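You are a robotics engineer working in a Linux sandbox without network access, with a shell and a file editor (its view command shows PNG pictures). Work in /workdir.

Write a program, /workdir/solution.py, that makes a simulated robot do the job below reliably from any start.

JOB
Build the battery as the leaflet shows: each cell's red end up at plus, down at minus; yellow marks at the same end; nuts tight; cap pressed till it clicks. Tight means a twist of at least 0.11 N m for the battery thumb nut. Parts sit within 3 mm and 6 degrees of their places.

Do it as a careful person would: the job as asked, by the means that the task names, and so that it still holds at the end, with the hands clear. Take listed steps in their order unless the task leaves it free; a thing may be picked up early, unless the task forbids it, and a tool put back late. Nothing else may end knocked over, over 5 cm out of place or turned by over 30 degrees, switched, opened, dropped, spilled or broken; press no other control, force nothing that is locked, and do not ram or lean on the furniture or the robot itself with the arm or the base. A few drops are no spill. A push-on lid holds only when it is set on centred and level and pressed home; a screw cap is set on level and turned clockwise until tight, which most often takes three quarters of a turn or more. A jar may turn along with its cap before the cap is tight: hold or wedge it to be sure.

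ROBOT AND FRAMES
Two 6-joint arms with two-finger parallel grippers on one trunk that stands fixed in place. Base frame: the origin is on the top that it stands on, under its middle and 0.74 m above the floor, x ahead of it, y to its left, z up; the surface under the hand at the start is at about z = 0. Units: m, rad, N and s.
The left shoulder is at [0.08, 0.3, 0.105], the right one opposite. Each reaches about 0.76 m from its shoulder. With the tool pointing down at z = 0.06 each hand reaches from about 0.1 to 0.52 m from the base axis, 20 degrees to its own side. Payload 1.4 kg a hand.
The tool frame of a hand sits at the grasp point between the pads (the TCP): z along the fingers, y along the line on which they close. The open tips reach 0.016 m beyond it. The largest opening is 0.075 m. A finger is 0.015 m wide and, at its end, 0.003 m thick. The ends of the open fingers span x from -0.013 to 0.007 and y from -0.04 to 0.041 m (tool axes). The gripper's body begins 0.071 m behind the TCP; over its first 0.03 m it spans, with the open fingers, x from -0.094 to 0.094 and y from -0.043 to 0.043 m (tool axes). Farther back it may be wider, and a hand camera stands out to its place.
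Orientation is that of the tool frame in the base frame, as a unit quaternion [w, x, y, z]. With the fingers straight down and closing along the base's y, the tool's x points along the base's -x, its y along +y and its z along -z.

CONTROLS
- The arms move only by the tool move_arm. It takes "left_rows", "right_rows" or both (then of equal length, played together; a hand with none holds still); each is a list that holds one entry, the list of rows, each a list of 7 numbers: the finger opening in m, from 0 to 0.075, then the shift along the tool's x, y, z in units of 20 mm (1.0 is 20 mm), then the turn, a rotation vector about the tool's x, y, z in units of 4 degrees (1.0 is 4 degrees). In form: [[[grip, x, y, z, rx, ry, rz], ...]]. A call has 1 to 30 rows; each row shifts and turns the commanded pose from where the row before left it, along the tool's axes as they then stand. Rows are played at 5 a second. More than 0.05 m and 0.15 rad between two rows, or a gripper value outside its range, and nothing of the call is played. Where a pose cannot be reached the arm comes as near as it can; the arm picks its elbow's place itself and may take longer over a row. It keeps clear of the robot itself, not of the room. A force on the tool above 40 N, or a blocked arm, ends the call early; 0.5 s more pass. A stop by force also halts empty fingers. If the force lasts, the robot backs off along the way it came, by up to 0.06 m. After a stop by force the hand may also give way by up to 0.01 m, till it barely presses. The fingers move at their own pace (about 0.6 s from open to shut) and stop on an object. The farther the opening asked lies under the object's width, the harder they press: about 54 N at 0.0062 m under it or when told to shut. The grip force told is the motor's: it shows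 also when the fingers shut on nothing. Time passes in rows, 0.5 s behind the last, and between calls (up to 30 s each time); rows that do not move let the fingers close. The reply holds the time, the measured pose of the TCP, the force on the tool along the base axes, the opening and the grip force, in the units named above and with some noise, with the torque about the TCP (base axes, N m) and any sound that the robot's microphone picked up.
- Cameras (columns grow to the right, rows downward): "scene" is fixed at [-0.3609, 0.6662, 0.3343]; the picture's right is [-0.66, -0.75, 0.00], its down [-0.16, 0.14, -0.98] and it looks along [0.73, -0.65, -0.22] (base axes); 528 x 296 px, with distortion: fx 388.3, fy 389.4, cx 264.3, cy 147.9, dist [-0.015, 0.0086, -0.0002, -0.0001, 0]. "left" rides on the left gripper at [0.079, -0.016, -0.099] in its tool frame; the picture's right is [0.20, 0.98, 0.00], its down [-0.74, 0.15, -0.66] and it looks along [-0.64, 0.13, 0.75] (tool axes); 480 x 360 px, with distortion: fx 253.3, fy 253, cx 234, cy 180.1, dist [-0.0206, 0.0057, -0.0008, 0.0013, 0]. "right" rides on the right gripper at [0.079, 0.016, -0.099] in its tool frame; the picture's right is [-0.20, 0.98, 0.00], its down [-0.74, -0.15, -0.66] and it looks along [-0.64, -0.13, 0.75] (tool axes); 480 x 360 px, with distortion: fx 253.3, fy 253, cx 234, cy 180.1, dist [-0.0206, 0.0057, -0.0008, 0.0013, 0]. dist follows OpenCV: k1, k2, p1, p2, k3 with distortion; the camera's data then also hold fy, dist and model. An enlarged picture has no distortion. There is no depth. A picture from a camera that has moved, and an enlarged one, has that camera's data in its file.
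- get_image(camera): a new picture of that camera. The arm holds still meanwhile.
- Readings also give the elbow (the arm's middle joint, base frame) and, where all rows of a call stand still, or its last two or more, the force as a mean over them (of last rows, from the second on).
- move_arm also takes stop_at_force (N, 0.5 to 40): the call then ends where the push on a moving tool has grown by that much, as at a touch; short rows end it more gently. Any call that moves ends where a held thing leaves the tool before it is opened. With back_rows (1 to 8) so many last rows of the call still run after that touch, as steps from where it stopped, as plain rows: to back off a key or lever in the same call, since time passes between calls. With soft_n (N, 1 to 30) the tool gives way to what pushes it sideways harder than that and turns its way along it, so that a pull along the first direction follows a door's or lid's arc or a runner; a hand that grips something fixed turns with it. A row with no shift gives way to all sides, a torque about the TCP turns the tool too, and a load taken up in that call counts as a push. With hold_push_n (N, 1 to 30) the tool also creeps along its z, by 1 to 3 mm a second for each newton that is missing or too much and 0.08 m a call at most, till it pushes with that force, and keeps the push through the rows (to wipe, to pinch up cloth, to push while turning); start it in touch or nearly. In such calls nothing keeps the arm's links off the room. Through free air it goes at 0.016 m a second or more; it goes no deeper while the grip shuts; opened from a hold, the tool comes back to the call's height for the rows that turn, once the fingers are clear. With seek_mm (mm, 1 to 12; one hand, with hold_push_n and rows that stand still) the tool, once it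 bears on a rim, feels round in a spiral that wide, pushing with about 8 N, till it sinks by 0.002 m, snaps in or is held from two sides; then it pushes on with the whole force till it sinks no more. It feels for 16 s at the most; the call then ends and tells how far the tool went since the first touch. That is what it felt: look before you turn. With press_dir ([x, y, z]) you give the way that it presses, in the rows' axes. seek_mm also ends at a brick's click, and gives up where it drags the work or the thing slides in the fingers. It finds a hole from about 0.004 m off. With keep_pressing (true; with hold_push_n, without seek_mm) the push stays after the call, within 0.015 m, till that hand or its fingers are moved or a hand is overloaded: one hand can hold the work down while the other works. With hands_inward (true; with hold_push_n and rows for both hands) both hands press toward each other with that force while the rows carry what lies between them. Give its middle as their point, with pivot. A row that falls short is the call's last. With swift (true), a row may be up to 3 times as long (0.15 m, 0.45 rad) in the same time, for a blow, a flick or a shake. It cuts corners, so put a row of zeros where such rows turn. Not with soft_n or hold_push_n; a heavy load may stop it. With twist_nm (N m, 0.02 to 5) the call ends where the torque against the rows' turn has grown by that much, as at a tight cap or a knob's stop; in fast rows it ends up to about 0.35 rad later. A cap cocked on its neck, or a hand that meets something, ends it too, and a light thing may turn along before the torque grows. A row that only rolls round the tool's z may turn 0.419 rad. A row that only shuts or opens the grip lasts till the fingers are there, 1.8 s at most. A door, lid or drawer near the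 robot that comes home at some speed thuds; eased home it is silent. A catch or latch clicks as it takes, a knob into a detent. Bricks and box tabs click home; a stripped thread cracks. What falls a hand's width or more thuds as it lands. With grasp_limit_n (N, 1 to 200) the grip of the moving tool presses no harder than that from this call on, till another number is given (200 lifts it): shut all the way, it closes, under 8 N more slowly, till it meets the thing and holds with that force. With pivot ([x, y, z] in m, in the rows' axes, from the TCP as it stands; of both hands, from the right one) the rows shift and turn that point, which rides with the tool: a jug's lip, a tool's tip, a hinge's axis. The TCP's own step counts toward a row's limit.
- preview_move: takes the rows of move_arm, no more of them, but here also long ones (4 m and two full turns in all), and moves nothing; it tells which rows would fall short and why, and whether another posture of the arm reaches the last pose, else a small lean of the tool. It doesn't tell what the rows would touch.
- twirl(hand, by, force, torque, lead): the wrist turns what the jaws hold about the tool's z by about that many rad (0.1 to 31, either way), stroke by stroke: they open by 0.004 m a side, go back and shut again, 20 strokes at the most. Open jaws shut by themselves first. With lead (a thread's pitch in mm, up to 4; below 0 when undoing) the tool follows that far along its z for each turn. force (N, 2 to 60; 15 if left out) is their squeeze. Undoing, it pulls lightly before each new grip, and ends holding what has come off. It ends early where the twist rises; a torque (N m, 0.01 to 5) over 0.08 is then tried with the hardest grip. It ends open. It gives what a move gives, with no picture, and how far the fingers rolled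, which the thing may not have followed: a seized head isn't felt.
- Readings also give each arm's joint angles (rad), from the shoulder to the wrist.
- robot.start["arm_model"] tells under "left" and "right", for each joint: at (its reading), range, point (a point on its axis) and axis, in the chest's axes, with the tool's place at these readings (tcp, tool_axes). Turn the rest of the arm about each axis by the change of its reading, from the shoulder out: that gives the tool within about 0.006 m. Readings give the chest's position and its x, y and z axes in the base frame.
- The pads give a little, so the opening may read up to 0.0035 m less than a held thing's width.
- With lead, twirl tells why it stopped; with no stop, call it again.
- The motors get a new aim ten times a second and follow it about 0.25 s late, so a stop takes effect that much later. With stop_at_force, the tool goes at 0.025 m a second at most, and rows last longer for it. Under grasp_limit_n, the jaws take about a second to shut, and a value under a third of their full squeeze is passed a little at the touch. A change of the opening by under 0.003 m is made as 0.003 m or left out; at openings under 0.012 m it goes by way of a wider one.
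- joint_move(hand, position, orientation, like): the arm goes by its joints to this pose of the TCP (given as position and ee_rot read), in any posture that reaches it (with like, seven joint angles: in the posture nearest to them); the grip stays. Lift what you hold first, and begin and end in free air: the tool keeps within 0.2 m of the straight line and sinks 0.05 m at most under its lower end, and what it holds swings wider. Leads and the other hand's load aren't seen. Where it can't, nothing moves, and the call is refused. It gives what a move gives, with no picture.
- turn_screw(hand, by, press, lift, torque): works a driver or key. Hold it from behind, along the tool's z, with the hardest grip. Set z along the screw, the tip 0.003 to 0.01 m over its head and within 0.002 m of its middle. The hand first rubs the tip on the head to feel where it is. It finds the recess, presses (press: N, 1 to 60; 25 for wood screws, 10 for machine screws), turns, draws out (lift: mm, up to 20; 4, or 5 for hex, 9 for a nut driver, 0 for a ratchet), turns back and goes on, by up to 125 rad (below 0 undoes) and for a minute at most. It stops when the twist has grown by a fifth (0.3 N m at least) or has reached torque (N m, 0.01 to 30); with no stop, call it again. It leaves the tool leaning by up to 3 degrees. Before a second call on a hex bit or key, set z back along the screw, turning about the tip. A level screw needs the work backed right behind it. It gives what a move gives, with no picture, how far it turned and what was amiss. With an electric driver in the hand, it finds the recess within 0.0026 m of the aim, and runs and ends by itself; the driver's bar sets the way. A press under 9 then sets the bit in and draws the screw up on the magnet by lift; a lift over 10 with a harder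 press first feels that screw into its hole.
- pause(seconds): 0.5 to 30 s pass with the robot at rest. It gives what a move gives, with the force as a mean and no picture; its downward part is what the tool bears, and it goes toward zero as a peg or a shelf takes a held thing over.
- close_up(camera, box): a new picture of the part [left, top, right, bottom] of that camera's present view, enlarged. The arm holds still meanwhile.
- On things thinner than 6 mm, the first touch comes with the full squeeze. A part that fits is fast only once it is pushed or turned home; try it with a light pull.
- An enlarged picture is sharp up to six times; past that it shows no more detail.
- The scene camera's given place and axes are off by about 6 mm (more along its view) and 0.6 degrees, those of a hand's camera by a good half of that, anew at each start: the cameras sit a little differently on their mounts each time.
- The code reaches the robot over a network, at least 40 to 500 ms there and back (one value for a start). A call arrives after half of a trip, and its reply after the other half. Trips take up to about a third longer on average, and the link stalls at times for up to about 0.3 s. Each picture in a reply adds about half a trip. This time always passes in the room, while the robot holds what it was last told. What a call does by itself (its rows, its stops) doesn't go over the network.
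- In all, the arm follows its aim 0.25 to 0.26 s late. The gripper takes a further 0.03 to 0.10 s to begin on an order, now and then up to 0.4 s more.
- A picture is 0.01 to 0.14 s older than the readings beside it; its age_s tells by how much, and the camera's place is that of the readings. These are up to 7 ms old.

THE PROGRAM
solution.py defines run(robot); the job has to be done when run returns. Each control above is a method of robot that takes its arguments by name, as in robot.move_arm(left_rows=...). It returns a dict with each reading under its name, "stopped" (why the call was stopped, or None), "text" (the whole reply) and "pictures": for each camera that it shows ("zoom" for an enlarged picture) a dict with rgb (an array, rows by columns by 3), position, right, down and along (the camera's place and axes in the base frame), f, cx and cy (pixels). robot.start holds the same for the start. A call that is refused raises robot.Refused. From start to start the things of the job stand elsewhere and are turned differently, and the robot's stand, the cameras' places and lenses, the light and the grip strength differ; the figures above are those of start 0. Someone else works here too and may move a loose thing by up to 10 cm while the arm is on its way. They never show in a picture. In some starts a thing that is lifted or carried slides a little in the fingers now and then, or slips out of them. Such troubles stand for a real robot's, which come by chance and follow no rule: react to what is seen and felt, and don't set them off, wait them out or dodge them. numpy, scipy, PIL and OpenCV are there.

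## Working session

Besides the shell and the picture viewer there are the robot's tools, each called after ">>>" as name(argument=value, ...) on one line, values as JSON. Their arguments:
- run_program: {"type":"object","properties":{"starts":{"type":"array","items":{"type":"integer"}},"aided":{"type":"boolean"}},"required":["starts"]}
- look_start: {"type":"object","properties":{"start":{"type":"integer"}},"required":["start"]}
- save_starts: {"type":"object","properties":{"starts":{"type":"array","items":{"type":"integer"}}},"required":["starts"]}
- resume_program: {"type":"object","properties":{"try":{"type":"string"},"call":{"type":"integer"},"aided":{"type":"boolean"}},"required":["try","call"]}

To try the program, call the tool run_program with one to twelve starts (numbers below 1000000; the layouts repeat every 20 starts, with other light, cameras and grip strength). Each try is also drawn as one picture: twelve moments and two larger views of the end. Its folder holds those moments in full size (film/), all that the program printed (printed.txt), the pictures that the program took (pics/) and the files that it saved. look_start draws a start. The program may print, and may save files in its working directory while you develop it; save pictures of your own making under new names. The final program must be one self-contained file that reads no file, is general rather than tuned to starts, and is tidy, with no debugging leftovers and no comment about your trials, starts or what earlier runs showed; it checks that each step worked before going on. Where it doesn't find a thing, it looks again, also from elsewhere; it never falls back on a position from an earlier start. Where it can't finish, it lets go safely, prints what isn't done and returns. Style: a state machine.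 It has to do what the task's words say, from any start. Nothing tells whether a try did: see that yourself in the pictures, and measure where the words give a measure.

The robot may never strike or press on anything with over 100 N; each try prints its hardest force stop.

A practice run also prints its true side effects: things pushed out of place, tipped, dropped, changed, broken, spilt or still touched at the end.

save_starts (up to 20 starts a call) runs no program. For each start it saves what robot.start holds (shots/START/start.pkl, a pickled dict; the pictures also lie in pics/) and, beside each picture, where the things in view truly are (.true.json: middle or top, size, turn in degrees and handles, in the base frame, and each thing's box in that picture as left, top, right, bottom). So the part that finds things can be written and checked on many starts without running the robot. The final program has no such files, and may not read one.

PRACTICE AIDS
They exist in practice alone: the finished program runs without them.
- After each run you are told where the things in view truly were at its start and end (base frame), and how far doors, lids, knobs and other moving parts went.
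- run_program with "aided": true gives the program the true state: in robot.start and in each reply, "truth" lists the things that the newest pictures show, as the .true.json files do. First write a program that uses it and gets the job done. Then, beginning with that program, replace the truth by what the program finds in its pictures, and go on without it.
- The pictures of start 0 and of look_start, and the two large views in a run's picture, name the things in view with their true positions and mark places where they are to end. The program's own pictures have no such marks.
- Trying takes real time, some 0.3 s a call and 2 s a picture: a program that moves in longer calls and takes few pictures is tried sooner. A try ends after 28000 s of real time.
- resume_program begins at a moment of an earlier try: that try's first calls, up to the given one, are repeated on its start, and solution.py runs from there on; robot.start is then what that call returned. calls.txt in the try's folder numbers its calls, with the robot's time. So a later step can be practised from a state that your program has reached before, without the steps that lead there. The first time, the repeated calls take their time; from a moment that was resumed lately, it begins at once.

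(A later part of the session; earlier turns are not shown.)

```bash
cd /workdir; ls runs | tail -12; tail -60 runs/067_start144/dev.txt | cut -c1-260
```

```text
065_start9
066_start11
066_start2
066_start3
066_start7
067_start141
067_start142
067_start144
067_start145
067_start147
067_start148
067_start156
   #980 refit cradle 0.00 n300 [-16.0, 8.1, 0.2] [-0.5, -0.1, -7.1] wide
  !! Setback: the cradle is no longer where it was.
recover #980 t1192 r692 
carry #984 t1202 r700 
   plan thumb nut r0(20,7)
   #988 hold nut 0.15 n46 [1.9, 0.1, 0.3] [-0.1, -1.1, 0.0] 
   #989 refit cradle 0.88 n256 [-0.3, 1.6, -0.1] [-0.9, -0.1, 0.1] 
gauge #990 t1214 r709 
   sink left 1.7 F 1.5
   #995 refit cradle 0.91 n230 [0.3, 0.6, -0.5] [-0.8, -0.2, -0.0] wide
   #996 hold nut 0.15 n46 [1.9, 0.1, 0.4] [-0.0, -0.9, 0.0] 
   gauge 2.2 F 1.5
insert #998 t1220 r717 
   #1009 refit cradle 0.88 n110 [-0.4, 1.1, -0.0] [0.8, -0.5, -0.3] 
   spiral False 10 [0.7, -1.2, -0.3, 0.2]
   sink left 2.7 F 1.4
  !! Setback: the thumb nut 1 did not go in.
recover #1022 t1258 r751 
carry #1024 t1261 r753 
   plan thumb nut r1(19,7)
   #1027 hold nut 0.45 n44 [1.7, 0.4, 0.7] [-0.1, 0.1, 0.0] 
   #1028 refit cradle 0.93 n240 [-1.5, -2.1, -0.1] [-0.6, -0.1, 0.5] 
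gauge #1029 t1265 r756 
   sink left 0.6 F 4.7
   #1033 refit cradle 0.89 n264 [-1.6, 1.0, -0.5] [-0.6, -0.2, 0.1] wide
   #1034 hold nut 0.48 n44 [1.7, 0.4, 0.7] [-0.1, -0.1, 0.0] 
   gauge 1.1 F 4.7
insert #1037 t1272 r764 
   #1046 refit cradle 0.97 n103 [1.0, 0.1, -0.6] [-0.1, -0.3, -0.4] 
   sink left 0.7 F 1.9
start_thread #1049 t1282 r770 
    run 1.52 
   #1052 refit cradle 0.92 n413 [0.1, -0.8, -0.3] [0.0, -0.2, 0.2] wide
   #1054 refit cradle 0.94 n413 [-0.0, 0.2, 0.5] [-0.3, -0.1, -0.2] wide
release #1055 t1288 r777 
  !! Setback: the right arm cannot reach far enough.
recover #1057 t1291 r777 
choose_part #1058 t1292 r778 thumb nut 1
run_down #1058 t1292 r778 
Traceback (most recent call last):
  File "solution.py", line 2710, in run
    else: job=Job(rec); job.run()
                        ~~~~~~~^^
  File "solution.py", line 2251, in run
    state = state()
  File "solution.py", line 2671, in g
    r=f(*a,**k)
  File "solution.py", line 2470, in run_down
    stance, stalls = self.reach_nut(step), 0
                     ~~~~~~~~~~~~~~^^^^^^
  File "solution.py", line 2603, in reach_nut
    stance = self.planner.stance_to_turn(self.nut_of(step))
                                         ~~~~~~~~~~~^^^^^^
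  File "solution.py", line 2597, in nut_of
    nut = self.build[STEPS.index(step) + 1]
          ~~~~~~~~~~^^^^^^^^^^^^^^^^^^^^^^^
IndexError: list index out of range

  !! CRASH
end #1058 r778
```

```bash
cd /workdir; wc src/*.py solution.py; cat dev/sb.sh; for r in runs/067_*; do echo == $r; grep '!!' $r/dev.txt | cut -c1-220; done
```

```text
   114    441   3334 src/s1_geom.py
   316   2168  16603 src/s2_shapes.py
   354   2196  18605 src/s3_vision.py
   354   2015  17234 src/s4_arm.py
   579   3612  31915 src/s5_room.py
   265   1968  15176 src/s6_plan.py
   192    973   8718 src/s7_hands.py
   454   2105  20474 src/s8_job.py
  2736  15971 138958 solution.py
  5364  31449 271017 total
#!/bin/bash
# sb.sh RUN [before after chars]: context of setbacks
grep -v "refit cradle 0\.[5-9]\|refit cradle 1\|stock\|choose_part\|^recover" /workdir/runs/$1/dev.txt | grep -B${2:-3} -A${3:-1} "!! Setback\|Traceback" | cut -c1-130 | tr '\n' '|' | sed 's/  */ /g; s/ t[0-9]* r[0-9]* //g; s/Setback: //g' | cut -c1-${4:-3000}; echo
== runs/067_start141
  !! Setback: the top holder did not go in.
  !! Setback: the dust cap is no longer where it was.
  !! The battery is built.
== runs/067_start142
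  !! Setback: the link bar lies otherwise than was thought.
  !! Setback: the link bar lies otherwise than was thought.
  !! Setback: the left arm has no room to turn.
  !! The battery is built.
== runs/067_start144
  !! Setback: the link bar is no longer where it was.
  !! Setback: the cover did not go in.
  !! Setback: the cover did not go in.
  !! Setback: the thumb nut 1 did not go in.
  !! Setback: the cradle is no longer where it was.
  !! Setback: the thumb nut 1 did not go in.
  !! Setback: the right arm cannot reach far enough.
  !! CRASH
== runs/067_start145
  !! Setback: the thumb nut lies otherwise than was thought.
  !! Setback: the dust cap did not go in.
  !! The battery is built.
== runs/067_start147
  !! Setback: the cell 1 did not go in.
  !! Setback: the left arm was kept from its goal.
  !! Setback: the left arm was kept from its goal.
  !! Setback: the link bar is no longer where it was.
  !! The battery is built.
== runs/067_start148
  !! The battery is built.
== runs/067_start156
  !! Setback: the left camera has seen too little of the cradle.
  !! Setback: the right arm was stopped in row 28 (right hand): the held thing left the tool; the commanded pose is now the measured one.
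  !! Setback: the cell has slipped out of the fingers.
  !! Setback: the dust cap did not go in.
  !! The battery is built.
```

```bash
cd /workdir; cat src/s8_job.py
```

```text
# ---------------------------------------------------------------------------------------------
# The job

class Step:
    """A part and its place on the cradle; heights are those of the part's underside.

    The part comes by way of a spot aside of its place to the height where it enters.  A small part
    is first rested on a ledge there.  The fingers have room down to the release height.
    """

    def __init__(self, name, kind, at, seat, entry, aside, ledge=0, release=None, upturned=False):
        self.name, self.kind, self.aside, self.ledge = name, kind, np.r_[aside, 0] * MM, ledge * MM
        self.seat, self.entry, self.release = seat * MM, entry * MM, (release or seat) * MM
        self.base = frame(np.r_[at, 0] * MM)
        if upturned:
            self.base = self.base @ frame(kind.high[2] * EZ, math.pi * EX)

    def place(self, cradle, height):
        return cradle.pose @ frame(height * EZ) @ self.base


STEPS = [
    *[Step(f'cell {number + 1}', CELL, (x, y), 4, CRADLE_TOP, (0, 1.6 * y), release=17.5, upturned=not is_plus((x, y)))
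      for number, (x, y) in enumerate(POCKETS)],
    Step('top holder', HOLDER, (0, 0), 67, ROD_TOP, (0, 45)),
    *[Step(f'link bar {number + 1}', BAR, (-12.5, y), 77, 81, (0, 0.75 * y), ledge=81, release=78.5)
      for number, y in enumerate((12.5, -12.5))],
    Step('terminal block', BLOCK, (22, 0), 77, 81, (13, 0), ledge=81),
    Step('cover', COVER, (0, 0), 81, 99, (0, 45)),
    *[Step(f'thumb nut {number + 1}', NUT, (x, 0), 91, ROD_TOP, (aside, 0), ledge=91)
      for number, (x, aside) in enumerate(((ROD_X, -55), (-ROD_X, 25)))],
    Step('dust cap', CAP, (22, 0), 91, 99, (-25, 0), ledge=91)]
NUT_STEPS = [step for step in STEPS if step.kind is NUT]
THREAD_START, THREAD_PITCH = 94.4 * MM, 0.7 * MM
LEAST_RUN, RUN_DOWN, BED_DOWN, MOST_RUN = 28.0, 36.3, 40.3, 60.0
FIRM_STOPS = 2
CAP_SNAP = 93 * MM
NUT_OPENING = 0.029
SEARCH_REACH = 5.5 * MM
HOVER = 0.109
DITHER = np.array([(0, 0, 0), (0, 0, 0), (1, 0, 0), (-1, 0, 0), (0, 1, 0), (0, -1, 0)]) * MM
PATIENCE = 14


class Job:
    """The state machine: each state does its work and gives the next one."""

    def __init__(self, robot):
        self.link = Link(robot)
        self.arms = self.link.arms
        self.room = Room(self.arms)
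        self.eyes = Eyes(self.link, self.room)
        self.planner = Planner(self.room, self.eyes)
        self.hands = Hands(self.room, self.eyes)
        self.build, self.put_off = [], []
        self.part = self.stance = None
        self.turned, self.stops, self.bedded = {}, {}, set()
        self.surveyed = self.cradle_placed = self.cradle_lost = False
        self.setbacks = self.misses = self.rightings = 0

    @property
    def cradle(self):
        return self.build[0]

    @property
    def step(self):
        return STEPS[len(self.build) - 1]

    @property
    def holder(self):
        return next((arm for arm in self.arms if arm.held), None)

    def run(self, state=None):
        state = state or self.survey
        while state:
            try:
                state = state()
            except Setback as setback:
                print(f'Setback: {setback}.')
                self.setbacks += 1
                state = self.recover if self.setbacks < PATIENCE else self.give_up

    def survey(self):
        """Looks round from high up, maps the fixtures and finds the cradle."""
        for arm in self.arms:
            for swing in (arm.home[0], 35 * DEG, 75 * DEG):
                arm.follow([arm.joints, np.r_[swing, RAISED]])
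                self.eyes.shoot(arm)
            arm.follow([arm.joints, arm.home])
        self.room.things = []
        self.eyes.map_fixtures()
        likely = sorted((guess for view in self.eyes.wide_views for guess in guesses(view, CRADLE, on_level)),
                        key=lambda guess: -guess[0])
        for view in self.eyes.sweep([pose[:3, 3] for _, pose in likely[:2]] or [0.3 * EX]):
            self.build = detect(view, CRADLE, self.room.besides(), on_level, self.room.doubt)[:1]
            if self.build:
                self.room.things.append(self.cradle)
                return self.calibrate
        raise Setback('the cradle was not found')

    def calibrate(self):
        self.eyes.calibration.forget_place(self.cradle.pose)
        by_nearness = sorted(self.arms, key=lambda arm: length(arm.foot - self.cradle.middle))
        for arms, count, doubt in ((by_nearness, 3, 0.015), (by_nearness[::-1], 6, 0.005)):
            for arm in arms:
                self.eyes.calibrate(arm, self.cradle, count)
            self.eyes.map_fixtures()
            self.room.doubt = doubt
        self.eyes.refit_trays()
        self.surveyed = True
        return self.take_stock

    def take_stock(self):
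        self.eyes.search([tray.middle for tray in self.room.of_kind(KIT_TRAY, CELL_TRAY)], PARTS)
        return self.choose_part

    def place_cradle(self):
        """Draws the empty cradle a little nearer if a rod stands at the edge of reach."""
        place = self.planner.handier_place(self.cradle)
        way = place and self.planner.search(self.cradle, [Place(self.cradle.pose), place], None)
        if way:
            self.surveyed = False
            try:
                self.hands.seize(self.cradle, way[0])
                self.hands.lift(self.cradle, way[0])
                self.hands.set_down(way[1])
            finally:
                self.hands.lower(way[0].arm)
            self.sight_build(way[0].arm)
        self.surveyed = self.cradle_placed = True
        return self.choose_part

    def choose_part(self):
        """Picks what is to be done next, and the loose part for it."""
        if not self.cradle_placed:
            return self.place_cradle
        if len(self.stops) < len(self.turned):
            return self.run_down
        if len(self.stops) == len(NUT_STEPS) and min(self.stops.values()) < FIRM_STOPS:
            return self.tighten if len(self.bedded) == len(NUT_STEPS) else self.bed_down
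        if len(self.build) > len(STEPS):
            return self.finish
        kind = self.step.kind
        if kind in self.eyes.lacking():
            self.eyes.search([(self.part or self.cradle).middle], [kind], examinations=12)
        loose = [thing for thing in self.room.of_kind(kind) if thing not in self.build]
        if not loose:
            self.eyes.mirages.clear()
            raise Setback(f'no {kind.name} was found')
        up = self.step.base[:3, 2]
        self.part = min(loose, key=lambda thing: (self.put_off.count(thing),
                                                  length(thing.middle - self.cradle.middle) - thing.pose[:3, 2] @ up))
        if self.part.doubtful:
            return self.examine
        return self.right if self.part.has_fallen else self.take

    def examine(self):
        """Makes sure how a part lies that is in doubt."""
        found = self.eyes.examine(self.part.kind, self.part.middle, [self.part])
        if not found:
            self.eyes.forget(self.part)
            raise Setback(f'the {self.part.kind.name} is not where it seemed to be')
        self.part.pose, self.part.doubtful = found.pose, False
        return self.choose_part

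    def right(self):
        """Turns a small part that has fallen over by one face towards upright."""
        self.part.doubtful = True
        way = self.planner.way_to_right(self.part)
        self.hands.seize(self.part, way[0])
        self.hands.lift(self.part, way[0])
        self.hands.set_down(way[1])
        self.part.doubtful = True
        self.rightings += 1
        return self.choose_part if self.rightings < PATIENCE else self.give_up

    def take(self):
        try:
            way = self.planner.plan(self.part, self.goal(self.step))
        except Setback:
            self.eyes.forget(self.part)
            raise
        self.hands.seize(self.part, way[0])
        return self.carry if self.hands.lift(self.part, way[0]) else self.prise

    def prise(self):
        """Frees a cell that is wedged between a socket and the rim of its tray."""
        self.put_off.append(self.part)
        stance, side = self.planner.stance_to_rock(self.part)
        self.hands.seize(self.part, stance)
        self.hands.rock(stance.arm, self.part, side)
        if not self.hands.lift(self.part, stance):
            raise Setback('the cell is still wedged in its tray')
        return self.carry

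    def carry(self):
        """Brings the held part to the cradle, or sets it down where it can be taken anew."""
        arm, keeps_missing = self.holder, self.misses % 4 == 3
        try:
            way = self.planner.plan(self.part, self.goal(self.step), regrasp=keeps_missing or arm.holds_askew)
        except Setback:
            self.hands.set_down(self.planner.put_aside(arm))
            self.room.things.remove(self.part)
            raise
        self.stance = way[0]
        if len(way) > 1:
            self.hands.set_down(self.stance)
            self.misses += keeps_missing
            return self.examine if keeps_missing else self.take
        self.hands.go(arm, shifted(self.stance.tool, self.stance.place.offsets[-1]))
        self.hands.check_hold(arm)
        self.sight_build(arm)
        self.hands.check_stance(self.stance, self.tool_at(self.step.release))
        arm.settle(shifted(self.tool_at(self.step.entry + 9 * MM), self.aside(self.step)), 3 * MM, 2)
        return self.gauge if self.step.ledge else self.insert

    def gauge(self):
        """Rests a small part on the build, since a picture alone leaves its distance in doubt."""
        arm, step, aside = self.holder, self.step, self.aside(self.step)
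        arm.glide(shifted(self.tool_at(step.ledge + 4 * MM), aside))
        arm.sink(self.height() - step.ledge, 4, beyond=6 * MM)
        self.sight_build(arm)
        self.eyes.measure_hold(arm)
        self.eyes.gauge_hold(arm, self.height() - step.ledge)
        arm.ease()
        arm.settle(shifted(self.tool_at(step.entry + 9 * MM), aside), 3 * MM, 2)
        return self.insert

    def insert(self):
        """Lines the part up with its place and feels it in."""
        arm, step = self.holder, self.step
        arm.settle(self.tool_at(step.entry + 9 * MM), 1.5 * MM)
        if step.kind is NUT:
            self.hands.turn(arm, self.part.middle, WIND_BACK, self.build)
        arm.steer(self.tool_at(step.entry + 4 * MM))
        if step.kind not in (HOLDER, COVER):
            self.sight_build(arm)
        arm.steer(self.tool_at(step.entry + 0.5 * MM) @ frame(DITHER[self.misses % len(DITHER)]), 1.2 * MM)
        fingers_land = step.entry - apply(inverse(arm.hold), TIP_Z * EZ)[2]
        depths = {CELL: (step.release, 0), BAR: (np.clip(fingers_land + 0.5 * MM, step.seat, step.release), 3 * MM),
                  NUT: (THREAD_START, 2 * MM), CAP: (CAP_SNAP, 2 * MM)}
        depth, beyond = depths.get(step.kind, (step.seat, 3 * MM))
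        if arm.sink(self.height() - depth, 4, beyond, SEARCH_REACH) > 2 * MM:
            self.miss()
        return {NUT: self.start_thread, CAP: self.press}.get(step.kind, self.release)

    def start_thread(self):
        """Turns the nut on to its rod under a light push, and tries it with a light pull."""
        arm, step = self.holder, self.step
        self.turned[step] = self.hands.turn(arm, self.part.middle, START, self.build)[0]
        heights = []
        for rise in (0, 7 * MM):
            arm.rise(rise)
            self.sight_build(arm)
            heights.append(self.height())
        if heights[1] - heights[0] > 2 * MM:
            del self.turned[step]
            self.miss()
        arm.glide(shifted(arm.pose, -5 * MM * EZ), 2 * MM)
        return self.release

    def press(self):
        """Pushes the cap down, harder each time, till it clicks."""
        arm, clicks = self.holder, self.link.clicks
        for push in (14, 24, 34):
            joints = arm.joints
            arm.shift_push(joints, 0, push)
            arm.shift_push(joints, push, 0)
            if self.link.clicks > clicks:
                return self.release
        self.miss()

    def release(self):
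        arm, step = self.holder, self.step
        self.hands.let_go(arm, self.stance.opening, 0.02)
        self.part.pose = step.place(self.cradle, self.seat(step))
        self.build.append(self.part)
        return self.check

    def check(self):
        """Makes sure that the part that was let go sits in its place."""
        step = STEPS[len(self.build) - 2]
        if not self.is_in_place(step):
            self.build.remove(self.part)
            self.turned.pop(step, None)
            self.part.doubtful = True
            raise Setback(f'the {step.name} does not sit in its place')
        self.setbacks = self.misses = 0
        for arm in self.arms:
            arm.barred.clear()
        return self.choose_part

    def run_down(self):
        """Turns a nut till it is just short of the cover, which a single nut would tilt."""
        step = next(step for step in self.turned if step not in self.stops)
        stance, stalls = self.reach_nut(step), 0
        while self.turned[step] < RUN_DOWN and stalls < 3:
            angle, resisted = self.turn_nut(step, stance, RUN, RUN_DOWN + 0.15 - self.turned[step])
            stalls = stalls + 1 if resisted or angle < 0.3 else 0
        self.hands.let_go(stance.arm, NUT_OPENING, 0.02)
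        if self.turned[step] < LEAST_RUN:
            raise Setback(f'the {step.name} does not run down')
        self.stops[step] = 0
        return self.choose_part

    def bed_down(self):
        """Turns the nuts on by turns while the fingertips press the cover down, so that no play is left under it."""
        step = min((step for step in NUT_STEPS if step not in self.bedded), key=self.turned.get)
        stance = self.reach_nut(step)
        if self.turn_nut(step, stance, BED)[1] or self.turned[step] > BED_DOWN:
            self.bedded.add(step)
        self.hands.let_go(stance.arm, NUT_OPENING, 0.02)
        return self.choose_part

    def tighten(self):
        """Twists the nuts slowly and by turns, with the fingertips clear of the cover, till each stands fast twice."""
        step = min(self.stops, key=self.stops.get)
        if self.turned[step] > MOST_RUN:
            return self.give_up
        stance = self.reach_nut(step)
        resisted = self.turn_nut(step, stance, CREEP)[1]
        stops = self.stops.pop(step)
        self.stops[step] = stops + 1 if resisted else 0
        self.hands.let_go(stance.arm, NUT_OPENING, 0.02)
        return self.choose_part

    def finish(self):
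        """Looks over the parts on top once more, and parks the arms."""
        astray = [step.name for step in STEPS[-4:] if not self.is_in_place(step)]
        for arm in self.arms:
            self.room.park(arm)
        print('Not in place: ' + ', '.join(astray) if astray else 'The battery is built.')

    def recover(self):
        """Gets the hands clear, and goes on from what is held and what is known."""
        if self.holder and self.step in self.turned:
            return self.release
        for arm in self.arms:
            self.hands.clear(arm)
        if not self.surveyed:
            return self.survey
        if self.cradle_lost:
            self.eyes.find_build(self.build)
            self.cradle_lost = False
        return self.carry if self.holder else self.choose_part

    def give_up(self):
        """Sets down what is held, parks the arms and tells what is left."""
        for arm in self.arms:
            try:
                if arm.held and self.step in self.turned:
                    self.hands.let_go(arm, NUT_OPENING)
                self.hands.clear(arm)
                if arm.held:
                    self.hands.set_down(self.planner.put_aside(arm))
                self.room.park(arm)
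            except Setback as setback:
                print(f'Setback: {setback}.')
        left = [step.name for step in STEPS[max(len(self.build) - 1, 0):]]
        left += [f'tightening {step.name}' for step in NUT_STEPS if self.stops.get(step, 0) < FIRM_STOPS]
        print('Not done:', ', '.join(left))

    def aside(self, step):
        """From a part's place to the spot that it comes by; a plate comes from the side of the nearer arm."""
        aside = self.cradle.pose[:3, :3] @ step.aside
        if step.kind in (HOLDER, COVER):
            aside *= np.sign(aside @ min((arm.foot - self.cradle.middle for arm in self.arms), key=length))
        return aside

    def goal(self, step):
        rise, aside = (step.entry - step.release) * EZ, self.aside(step)
        offsets = [rise + 3 * MM * EZ, rise + 9 * MM * EZ + aside]
        if step.kind is not CELL:
            offsets.append((HOVER - step.release) * EZ + aside)
        return Place(step.place(self.cradle, step.release), 0, offsets, 8 * DEG, (2.5 * MM,))

    def seat(self, step):
        """The height at which a part that is let go comes to rest."""
        if step in self.turned:
            return max(step.seat, THREAD_START - THREAD_PITCH * self.turned[step] / (2 * math.pi))
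        return step.seat

    def tool_at(self, height):
        """The tool pose that holds the part over its place."""
        place = self.part.kind.alike(self.step.place(self.cradle, height), self.part.pose)
        return place @ inverse(self.holder.hold)

    def height(self):
        return self.holder.pose[2, 3] - self.tool_at(0)[2, 3]

    def sight_build(self, arm):
        if not self.eyes.track_build(self.eyes.shoot(arm, apply(self.cradle.pose, CRADLE.corners)), self.build):
            self.cradle_lost = True
            raise Setback('the cradle is no longer where it was')

    def is_in_place(self, step):
        """Whether a part on the build shows at its place, from where the hand is or else from elsewhere."""
        arm, part, tried = self.stance.arm, self.build[STEPS.index(step) + 1], []
        for _ in range(4):
            part.pose = step.place(self.cradle, self.seat(step))
            if tried:
                points = np.r_[apply(self.cradle.pose, CRADLE.corners), apply(part.pose, part.kind.corners)]
                view = self.eyes.look(points, self.build, near=0.24, avoid=tried)
                arm = view.arm if view else arm
            tried.append(apply(arm.pose, arm.camera[:3, 3]))
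            self.sight_build(arm)
            place = part.pose
            view = self.eyes.shoot(arm, around(part.middle, part.kind.radius + 0.005))
            seen = self.eyes.refit(view, [part], frame(part.middle), spread(0.5, 1.5), spread(4, 8))
            part.pose = part.kind.alike(part.pose, place)
            strays = length(apply(part.pose, part.kind.hull) - apply(place, part.kind.hull)).max()
            tilted = part.kind in (BAR, BLOCK) and lean(inverse(place) @ part.pose) > 3.5 * DEG
            if seen and strays < 2.5 * MM and not tilted:
                part.pose = place
                return True
        return False

    def miss(self):
        self.misses += 1
        raise Setback(f'the {self.step.name} did not go in')

    def nut_of(self, step):
        nut = self.build[STEPS.index(step) + 1]
        nut.pose = NUT.alike(step.place(self.cradle, self.seat(step)), nut.pose)
        return nut

    def reach_nut(self, step):
        """Brings an open hand over a nut that is on its rod."""
        stance = self.planner.stance_to_turn(self.nut_of(step))
        stance.arm.set_grip(NUT_OPENING)
        self.hands.go(stance.arm, backed_off(stance.tool, 0.02))
        return stance

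    def turn_nut(self, step, stance, stroke, most=np.inf):
        """Takes a new grip on a nut and turns it by one stroke; gives the angle and whether it resisted."""
        arm, hold = stance.arm, inverse(stance.tool) @ stance.place.pose

        def tool(height):
            return shifted(NUT.alike(self.nut_of(step).pose, arm.pose @ hold) @ inverse(hold), height * EZ)

        arm.settle(tool(14 * MM), 2.5 * MM)
        self.hands.turn(arm, self.nut_of(step).middle, WIND_BACK, self.build)
        self.sight_build(arm)
        arm.settle(tool(8 * MM), 2 * MM, 2)
        arm.settle(tool(stroke.rise), 0.8 * MM)
        self.hands.grip(arm, self.nut_of(step), stance.width, NUT_OPENING)
        angle, resisted = self.hands.turn(arm, apply(arm.pose, hold[:3, 3]), stroke, self.build, most)
        self.turned[step] += angle
        arm.set_grip(NUT_OPENING)
        return angle, resisted


def run(robot):
    Job(robot).run()
```

```bash
cd /workdir; cat src/s7_hands.py src/s6_plan.py
```

```text
# ---------------------------------------------------------------------------------------------
# Taking things, setting them down and turning them

class Stroke:
    """A turn of the hand, under a push that keeps the work from turning along.

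    It goes by legs of so many rows, each row by the pace, and ends where it meets the twist.
    The fingers take the nut higher than is usual by the rise.
    """

    def __init__(self, angle, pace=0.141, leg=30, push=0, twist=5, rise=0.0):
        self.angle, self.pace, self.leg, self.push, self.twist, self.rise = angle, pace, leg, push, twist, rise


WIND_BACK = Stroke(-4.2)
START = Stroke(4.2, twist=0.18)
RUN = Stroke(4.2, leg=5, push=20, twist=0.15)
BED = Stroke(2.2, 0.05, leg=7, push=30, twist=0.33, rise=-2 * MM)
CREEP = Stroke(1.4, 0.014, leg=12, push=25, twist=0.3, rise=3 * MM)
IDLE_TWIST = 0.1
TURNED_ALONG = 6 * DEG
ROCKING_PUSH = 6
SLACK_GRIP, FULL_GRIP = 3, 200


class Hands:
    def __init__(self, room, eyes):
        self.room, self.eyes = room, eyes

    def go(self, arm, tool):
        (joints,), (room,), _ = arm.solve(tool)
        if room < 0:
            raise Setback(f'the {arm.side} arm cannot reach far enough')
        self.room.give_way_to(arm)
        self.room.travel(arm, joints)

    def grip(self, arm, thing, width, opening):
        arm.set_grip(0)
        if not width - 4.5 * MM < arm.gap < width + 2 * MM:
            self.let_go(arm, max(opening, arm.gap + 6 * MM))
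            raise Setback(f'the fingers missed the {thing.kind.name}')

    def seize(self, thing, stance):
        """Looks at a thing from just above, and grips it."""
        arm, planned = stance.arm, thing.pose
        arm.set_grip(stance.opening)
        self.go(arm, backed_off(stance.tool))
        self.eyes.track(arm, thing)
        tool = thing.kind.alike(thing.pose, planned) @ inverse(planned) @ stance.tool
        if np.any(np.abs(change(stance.tool, tool)) > spread(8, 8)):
            raise Setback(f'the {thing.kind.name} lies otherwise than was thought')
        arm.settle(backed_off(tool, 0.014), 2 * MM, 2)
        arm.glide(backed_off(tool, 0.007))
        arm.steer(tool, 2.5 * MM, tool[:3, 2])
        thing.doubtful = True
        self.grip(arm, thing, stance.width, stance.opening)
        thing.doubtful = False
        arm.hold = arm.first_hold = inverse(arm.pose) @ thing.pose

    def lift(self, thing, stance):
        """Lifts a gripped thing and measures how it is held; gives False, and lets go, if its tray comes along."""
        arm, start = stance.arm, stance.arm.pose
        if self.room.rim_beside(thing) is not None:
            foot = thing.middle * (1, 1, 0) + 0.012 * EZ
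            before = self.eyes.shoot(arm, around(foot, 0.04))
            arm.glide(shifted(start, 0.018 * EZ), 0.007)
            if self.eyes.ground_follows(before, thing, foot):
                arm.sink(arm.pose[2, 3] - start[2, 3], 4)
                self.let_go(arm, stance.opening)
                return False
        arm.held, arm.width = thing, stance.width
        arm.glide(shifted(start, (LIFT + 2 * MM) * EZ), 0.007)
        self.check_hold(arm)
        return True

    def rock(self, arm, cell, side):
        """Leans a gripped cell over on its edge, which raises its foot, and rights it at that height."""
        leans = leaning(cell, side, 13)
        joints = arm.solve(leans @ arm.pose)[0]
        arm.shift_push(joints[0], 0, ROCKING_PUSH)
        arm.move(arm.rows_through(arm.pushing(joints, ROCKING_PUSH)))
        arm.shift_push(joints[-1], ROCKING_PUSH, 0)
        foot = apply(arm.pose @ arm.hold @ inverse(cell.pose), cell.middle * (1, 1, 0) + TRAY_FLOOR * EZ)
        righting = frame(foot + 3 * MM * EZ) @ frame(turn=-turn_of(leans)) @ frame(-foot)
        arm.move(arm.rows_through([arm.read_pose, *arm.solve(righting @ arm.pose)[2]]))
        cell.pose = arm.pose @ arm.hold

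    def feel_hold(self, arm):
        """Makes sure that a thing is still held; if it has slipped out, it is to be searched for."""
        thing = arm.held
        arm.play(arm.still(3))
        if arm.gap < 3 * MM:
            arm.held = None
            self.room.things.remove(thing)
            raise Setback(f'the {thing.kind.name} has slipped out of the fingers')

    def check_hold(self, arm):
        self.feel_hold(arm)
        self.eyes.measure_hold(arm)

    @staticmethod
    def check_stance(stance, tool):
        """A stance was found to be free for a certain hold; if that has changed by much, a new plan is needed."""
        if np.any(length(change(stance.tool, tool).reshape(2, 3)) > (0.015, 15 * DEG)):
            raise Setback(f'the {stance.arm.held.kind.name} has slid in the fingers')

    def let_go(self, arm, opening, distance=BACK_OFF):
        """Opens in two stages, so that a round thing comes to rest between the fingers, and backs off."""
        arm.ease()
        if arm.held and opening > arm.gap + 8 * MM:
            arm.set_grip(arm.gap + 4 * MM)
            arm.play(arm.still(3))
        arm.held = None
        arm.set_grip(opening)
        arm.play(arm.still(3))
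        arm.settle(backed_off(arm.pose, distance), 5 * MM, 2)

    def clear(self, arm):
        """Lifts a hand straight out of the work, with what it carries but nothing else."""
        if arm.grip == 0 and not arm.held:
            arm.set_grip(arm.gap + 0.008)
        if arm.held:
            self.feel_hold(arm)
        lowest = self.room.arm_clearance(arm, arm.joints)[1][0]
        if lowest < CLUTTER_TOP:
            arm.rise(CLUTTER_TOP + 0.01 - lowest)

    def set_down(self, stance):
        arm, thing = stance.arm, stance.arm.held
        self.go(arm, shifted(stance.tool, LIFT * EZ))
        self.check_hold(arm)
        place = thing.kind.alike(stance.place.pose, thing.pose)
        tool = place @ inverse(arm.hold)
        self.check_stance(stance, tool)
        arm.settle(shifted(tool, 0.012 * EZ), 2 * MM, 2)
        arm.glide(shifted(tool, 0.005 * EZ))
        arm.sink(arm.pose[2, 3] - tool[2, 3], 4.5, beyond=10 * MM)
        place[:2, 3] += arm.pose[:2, 3] - tool[:2, 3]
        self.let_go(arm, stance.opening)
        thing.pose = place

    def lower(self, arm):
        """Sets what a hand may still hold straight down on the table."""
        if arm.held:
            arm.sink(apply(arm.held.pose, arm.held.kind.hull)[:, 2].min(), 4.5, beyond=4 * MM)
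            self.let_go(arm, FULL_GAP)

    def slide_down(self, arm, joints, push):
        """Pushes with a slack grip, so that the fingers slide down a nut and their tips bear on what is under it."""
        try:
            arm.set_grip(0, grasp_limit_n=SLACK_GRIP)
            arm.shift_push(joints, 0, push)
        finally:
            push_lost = arm.set_grip(0, grasp_limit_n=FULL_GRIP)
        if push_lost:
            arm.shift_push(joints, 0, push)

    def turn(self, arm, axis, stroke, build, most=np.inf):
        """Turns the hand clockwise round an upright axis, as far as it can go in a stroke.

        Gives the angle turned, and whether it met the twist or the build turned along.
        """
        start, stood = arm.pose, build[0].pose
        angle = min(stroke.angle, most)
        angles = np.linspace(0, angle, 1 + math.ceil(abs(angle) / stroke.pace))
        joints, room, _ = arm.solve(turned_about(axis, angles) @ start)
        free = (room > JOINT_MARGIN) & (self.room.arm_clearance(arm, joints, build)[0] > 0.004).all(1)
        count = np.argmin(np.r_[free[1:], False])
        if not count and stroke is not WIND_BACK:
            raise Setback(f'the {arm.side} arm has no room to turn')
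        commands = arm.pushing(joints, stroke.push)
        if stroke is BED:
            self.slide_down(arm, joints[0], stroke.push)
        else:
            arm.shift_push(joints[0], 0, stroke.push)
        done, stopped, resisted = 0, None, False
        while done < count and not resisted:
            first, done = done, min(done + stroke.leg, count)
            stopped = arm.play(arm.rows_through(commands[first:done + 1]), twist_nm=stroke.twist)
            resisted = bool(stopped) or arm.twist > stroke.twist + IDLE_TWIST
            if stroke in (BED, CREEP) or stroke is RUN and resisted:
                seen = self.eyes.follow_build(arm, build, axis, angles[done - first])
                resisted |= not seen or heading(inverse(build[0].pose) @ stood) > TURNED_ALONG
        if not stopped:
            arm.shift_push(joints[done], stroke.push, 0)
        arm.ease()
        if stopped and 'torque grew' not in stopped:
            raise Setback(f'the {arm.side} arm was {stopped}')
        half = angles[done] / 2
        return half - heading(spin(half) @ arm.pose @ inverse(start)), resisted


# ---------------------------------------------------------------------------------------------
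# Planning how to hold a thing, and where to set it down for a new hold

STEEPEST = 62 * DEG
BACK_OFF = 0.03
LIFT = 0.028
REGRASP_COST = 10
EASY_REACH = 0.385
USUAL_GAP, GRAZING = 1.2 * MM, -1.5 * MM
OFF_CENTRE = frame(np.outer((0, 3, -3), EX) * MM)


class Grips:
    """The ways to hold a kind of thing: tool poses in its frame, with their widths and costs.

    Each spot gives a point on the thing, the axis that the fingers close along, the side that the
    hand comes from, the width held and a cost.  Holds across an edge serve to right a fallen thing.
    """

    def __init__(self, kind, *spots):
        rows = []
        for point, closing, side, width, cost in spots:
            hand = hand_spheres((width + 3) * MM) + (0, 0, 0.8 * MM, 0)
            span = 15 if side[:2].any() else 90
            for angle in np.arange(-span, span + 1, 15) * DEG:
                z = -spin(angle, closing)[:3, :3] @ unit(side)
                for y in (closing, -closing):
                    for bite, extra in ((4.5 * MM, 0), (2 * MM, 1.5))[:1 if side[:2].any() else 2]:
                        pose = frame_of_axes(np.cross(y, z), y, z, np.array(point) * MM - (TIP_Z - bite) * z)
                        if np.all(Thing(kind, frame()).distance(apply(pose, hand[:, :3])) > hand[:, 3]):
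                            rows.append((pose, width * MM, cost + extra))
        self.poses, self.widths, self.costs = (np.array(column) for column in zip(*rows))
        self.spins = spin(np.arange(0, 360, 360 / (kind.symmetry or 24)) * DEG)


GRIPS = {kind: Grips(kind, *spots) for kind, spots in {
    CRADLE: [(28 * EZ, EY, EZ, 58, 0)],
    CELL: [(63.5 * EZ, EY, EZ, 21, 0), (6.5 * EZ, EY, -EZ, 21, 0)],
    HOLDER: [(9 * EZ, EY, EZ, 58, 0)],
    COVER: [(8 * EZ, EY, EZ, 58, 0)],
    BAR: [(9.5 * EZ, EY, EZ, 11, 0), (9.5 * EZ, EX, EZ, 26, 1),
          ((0, 5.3, 10.7), EX, EY + EZ, 26, 3), ((0, 5.3, -0.7), EX, EY - EZ, 38, 3)],
    BLOCK: [(19 * EZ, EX, EZ, 8, 0), (19 * EZ, EY, EZ, 16, 1), (8 * EZ, EX, EZ, 16, 0.5), (8 * EZ, EY, EZ, 42, 1),
            ((5.5, 0, 11), EY, EX + EZ, 42, 3)],
    NUT: [(9 * EZ, EY, EZ, 17.4, 0), (12 * EZ, EY, EZ, 17.4, 3), (5.5 * EZ, EY, -EZ, 17.4, 3)],
    CAP: [(9 * EZ, EX, EZ, 14, 0), (9 * EZ, EY, EZ, 22, 0.5),
          ((4.5, 0, 11.5), EY, EX + EZ, 22, 3), ((0, 7, 11.5), EX, EY + EZ, 14, 3),
          ((4.5, 0, 1.5), EY, EX - EZ, 22, 3)]}.items()}


def backed_off(tool, distance=BACK_OFF):
    return tool @ frame(-distance * EZ)


def leaning(cell, side, count):
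    """The motions by which a standing cell leans farther and farther to a side, on the edge of its foot."""
    edge = cell.middle * (1, 1, 0) + TRAY_FLOOR * EZ + CELL.high[0] * side
    return frame(edge) @ spin(np.linspace(0, 52 * DEG, count), np.cross(EZ, side)) @ frame(-edge)


class Place:
    """Where a hand takes a thing or lets go of it.

    The thing gets there by the offsets, the last one first.  The hand may lean by up to the
    given angle there, and opens by one of the margins on each side.
    """

    def __init__(self, pose, cost=0.0, offsets=(LIFT * EZ,), steepest=STEEPEST, margins=(6 * MM, 3.5 * MM)):
        self.pose, self.cost, self.offsets, self.steepest, self.margins = pose, cost, offsets, steepest, margins


class Stance:
    """An arm's tool pose and opening at a place."""

    def __init__(self, place, arm, tool, width, margin):
        self.place, self.arm, self.tool, self.width = place, arm, tool, width
        self.opening = min(width + 2 * margin, FULL_GAP)


class Planner:
    """Searches the graph of places and holds for the way that takes a thing to its goal."""

    def __init__(self, room, eyes):
        self.room, self.eyes, self.arms = room, eyes, room.arms
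        self.recent = []

    def relays(self, thing, target, count, rests=None):
        """Free places, well within the table, where the thing could be set down."""
        near, wide = (cv2.blur(self.eyes.green, (size, size)) for size in (11, 35))
        reach = np.array([length(FLOOR_GRID - arm.foot) for arm in self.arms])
        good = (near > 0.3) & (wide > 0) & (reach.min(0) > 0.17) & (reach.min(0) < 0.42) & (FLOOR_GRID[..., 0] > 0.1)
        spots, odds = FLOOR_GRID[good], np.where(reach.max(0) < 0.45, 4.0, 1.0)[good]
        places = []
        rests = rests or thing.kind.rests[:None if thing.kind is CELL else 1]
        for number, rest in enumerate(rests if len(spots) else []):
            chosen = spots[RANDOM.choice(len(spots), 4 * count, p=odds / odds.sum())]
            poses = frame(chosen) @ spin(RANDOM.uniform(0, 2 * math.pi, len(chosen))) @ rest
            gaps = self.room.clearance(apply(poses, thing.kind.hull), 0.0, [thing], floor=False)
            costs = REGRASP_COST + (number > 0) + 150 * np.maximum(0.03 - gaps, 0) + 5 * length(chosen - target)
            places += [Place(poses[k], costs[k]) for k in np.flatnonzero(gaps > 0.015)[:count]]
        return places

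    def rate(self, arm, thing, place, tools, width, least):
        """The best of some tool poses at a place, and what its nearness to limits and things costs."""
        ways = [tools, backed_off(tools, BACK_OFF if place.steepest == STEEPEST else 0.01)]
        ways += [shifted(tools, offset) for offset in place.offsets]
        joints, room, _ = arm.solve(np.concatenate(ways))
        poses, centres, radii = arm.spheres(joints)
        links = self.room.clearance(centres[:, 1:], radii[1:], [thing])
        body = self.room.robot_clearance(arm, poses, centres, radii, parked=True)
        room, links, body = (values.reshape(len(ways), -1).min(0) for values in (room, links, body))
        best = np.inf, None
        for number, margin in enumerate(place.margins):
            closing = np.vstack([hand_spheres(width + share * margin) for share in (0.4, 1.2)])
            hand = np.r_[hand_spheres(min(width + 2 * margin, FULL_GAP)), closing[closing[:, 2] > 7 * MM]]
            points = apply(poses, hand[:, :3])
            slack = 0.03 * np.maximum(length(hand[:, :3] - TIP_Z * EZ) - 0.02, 0)
            gaps = self.room.clearance(points, hand[:, 3] + slack, [thing]).reshape(len(ways), -1).min(0)
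            costs = number + 0.7 * np.maximum(3 - gaps / MM, 0) + 0.15 * np.maximum(12 - room / DEG, 0)
            costs += 0.3 * length((joints[:len(tools)] - arm.home) * JOINT_WEIGHTS)
            costs += 0.5 * np.maximum(10 - body / MM, 0)
            costs[(gaps < least) | (room < JOINT_MARGIN) | (links < 5 * MM) | (body < -0.03)] = np.inf
            if costs.min() < best[0]:
                best = costs.min(), Stance(place, arm, tools[costs.argmin()], width, margin)
        return best

    def search(self, thing, places, holder, regrasp=False, least=USUAL_GAP):
        """Stances along the cheapest way from the first place, or from the hand that holds it, to the last.

        A new hold keeps the hand at the least distance from other things.  Where that is less than
        is usual, the first hold may be off centre.
        """
        grips = GRIPS[thing.kind]
        holds = [(arm, k) for arm in self.arms for k in range(len(grips.poses))]
        poses, widths, prices = grips.poses, grips.widths, grips.costs
        if holder:
            holds.append((holder, len(poses)))
            poses, widths = np.r_[poses, [inverse(holder.hold)]], np.r_[widths, holder.width]
            prices = np.r_[prices, 0]
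        nodes = {hold: len(places) + k for k, hold in enumerate(holds)}
        costs = np.full((len(places) + len(holds),) * 2, np.inf)
        turned = (grips.spins[:, None] @ poses).reshape(-1, 4, 4)
        candidates = {}
        for number, place in enumerate(places):
            rise = place.pose[2, :3] @ turned[:, :3, :3]
            slant = np.abs(rise[:, 1])
            level = slant < max(0.14, slant.min() + 0.01, 0.6 * abs(math.sin(2 * lean(place.pose))))
            level |= (slant < 0.4) & (np.arange(len(turned)) % len(poses) == len(grips.poses))
            usable = np.flatnonzero(level & (-rise[:, 2] > math.cos(place.steepest)))
            if not len(usable):
                continue
            tools, grip = place.pose @ turned[usable], usable % len(poses)
            price = prices[grip] + 2 * (1 + rise[usable, 2]) + 3 * slant[usable] + place.cost / 2 + 0.5
            for arm in self.arms:
                near = arm.nominal_joints(inverse(arm.error(arm.home)) @ tools)[1] > -JOINT_MARGIN
                for k in np.unique(grip[near]):
                    if (arm, k) in nodes:
                        edge, own = (number, nodes[arm, k]), near & (grip == k)
                        costs[edge] = costs[edge[::-1]] = price[own].min()
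                        shifts = OFF_CENTRE[:3 if least < USUAL_GAP and not (number or holder) else 1]
                        candidates[edge] = (arm, thing, place, (tools[own, None] @ shifts).reshape(-1, 4, 4),
                                            widths[k], least if k < len(grips.poses) else GRAZING)
        if regrasp:
            costs[-1, len(places) - 1] = costs[len(places) - 1, -1] = np.inf
        start, stances = len(costs) - 1 if holder else 0, {}
        for _ in range(600):
            distances, previous = dijkstra(costs, indices=len(places) - 1, return_predecessors=True)
            if np.isinf(distances[start]):
                break
            path = [start]
            while path[-1] != len(places) - 1:
                path.append(previous[path[-1]])
            edges = [(min(pair), max(pair)) for pair in zip(path, path[1:])]
            if all(edge in stances for edge in edges):
                return [stances[edge] for edge in edges]
            for edge in set(edges) - set(stances):
                extra, stances[edge] = self.rate(*candidates[edge])
                costs[edge] = costs[edge[::-1]] = costs[edge] + extra
        return None

    def plan(self, thing, goal, regrasp=False):
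        """Stances that take a thing to its goal, from where it lies or from the hand that holds it."""
        holder = next((arm for arm in self.arms if arm.held is thing), None)
        first = [] if holder else [Place(thing.pose)]
        way = self.search(thing, first + [goal], holder, regrasp)
        if not way and self.recent:
            way = self.search(thing, first + self.recent + [goal], holder, regrasp)
        for count, least in ((30, USUAL_GAP), (100, USUAL_GAP), (60, 0.3 * MM), (60, GRAZING)):
            way = way or self.search(thing, first + self.relays(thing, goal.pose[:3, 3], count) + [goal],
                                     holder, regrasp, least)
        if not way:
            raise Setback(f'no way was found to bring the {thing.kind.name} to its place')
        self.recent = [stance.place for stance in way[1::2][:None if holder else -1]]
        return way

    def way_to_right(self, thing):
        """Stances that turn a fallen part by most of a quarter turn; let go, it drops on to its next face."""
        up = thing.pose[:3, 2]
        axis = unit(np.cross(up, EZ)) if up[2] > -0.9 else thing.pose[:3, thing.kind.high[:2].argmax()]
        for least, count in ((USUAL_GAP, 0), (0.3 * MM, 0), (USUAL_GAP, 15), (GRAZING, 0), (GRAZING, 15)):
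            between = self.relays(thing, thing.middle, count, [thing.kind.resting(thing.pose)])
            for angle in (75 * DEG, 60 * DEG):
                tipped = thing.kind.resting(spin(angle, axis) @ thing.pose)
                for place in sorted(self.relays(thing, thing.middle, 12, [tipped]), key=lambda place: place.cost)[:8]:
                    way = self.search(thing, [Place(thing.pose), *between, place], None, least=least)
                    if way:
                        return way
        raise Setback(f'no way was found to right the {thing.kind.name}')

    def handier_place(self, cradle):
        """A free place close by from which one arm reaches both rods with ease, if it does not already."""
        moves = RANDOM.uniform(-1, 1, (400, 3)) * (np.arange(400) > 0)[:, None]
        poses = frame(moves * (0.035, 0.035, 0)) @ cradle.pose @ spin(moves[:, 2] * 15 * DEG)
        rods = apply(poses, np.outer((ROD_X, -ROD_X), EX) * MM)
        excess = np.min([length(rods - arm.foot).max(1) for arm in self.arms], axis=0) - EASY_REACH
        gaps = self.room.clearance(apply(poses, CRADLE.hull), 0.0, [cradle], floor=False)
        costs = np.maximum(excess + 0.015, 0) + 3 * np.maximum(0.025 - gaps, 0) + 0.002 * length(moves)
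        return Place(poses[costs.argmin()]) if excess[0] > 0 and costs.argmin() else None

    def stance_to_turn(self, thing):
        """The best stance with the fingers straight down on a round thing."""
        grips = GRIPS[thing.kind]
        straight = np.argmin(grips.costs + grips.poses[:, 2, 2])
        tools, width = thing.pose @ grips.spins @ grips.poses[straight], grips.widths[straight]
        place = Place(thing.pose, 0, (0.02 * EZ,), 0, (3 * MM,))
        _, stance = min((self.rate(arm, thing, place, tools, width, -1 * MM) for arm in self.arms),
                        key=lambda rated: rated[0])
        if not stance:
            raise Setback(f'the {thing.kind.name} is out of reach')
        return stance

    def stance_to_rock(self, cell):
        """A stance from which a cell can be leaned along the rim of its tray, and the side to lean it to."""
        grips, skip = GRIPS[CELL], [cell, *self.room.of_kind(CELL_TRAY)]
        tools = (cell.pose @ grips.spins[:, None] @ grips.poses[grips.costs == 0]).reshape(-1, 4, 4)
        tools = tools[(tools[:, 2, 2] < -math.cos(35 * DEG)) & (tools[:, 2, 3] > cell.middle[2])]
        options = [(np.inf, None, None)]
        for side in np.outer((1, -1), self.room.rim_beside(cell)):
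            leans = leaning(cell, side, 5)
            if self.room.clearance(apply(leans @ cell.pose, CELL.hull), 0.0, skip, floor=False).min() < 0:
                continue
            for arm in self.arms:
                joints, room, _ = arm.solve(leans[:, None] @ tools)
                free = room > JOINT_MARGIN
                if free.any():
                    free[free] = (self.room.arm_clearance(arm, joints[free], skip)[0] > 0.003).all(1)
                usable = tools[free.reshape(len(leans), -1).all(0)]
                if len(usable):
                    options.append((*self.rate(arm, cell, Place(cell.pose), usable, grips.widths[0], 0.0), side))
        _, stance, side = min(options, key=lambda option: option[0])
        if not stance:
            raise Setback('there is no room to rock the wedged cell')
        return stance, side

    def put_aside(self, arm):
        """A stance at which a hand can set down what it holds: on a face, or else as it hangs."""
        thing = arm.held
        for rests in (None, thing.kind.rests, [thing.kind.resting(thing.pose)]):
            for place in sorted(self.relays(thing, arm.pose[:3, 3], 30, rests), key=lambda place: place.cost):
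                way = self.search(thing, [place], arm)
                if way:
                    return way[0]
        raise Setback(f'no place was found to set down the {thing.kind.name}')
```

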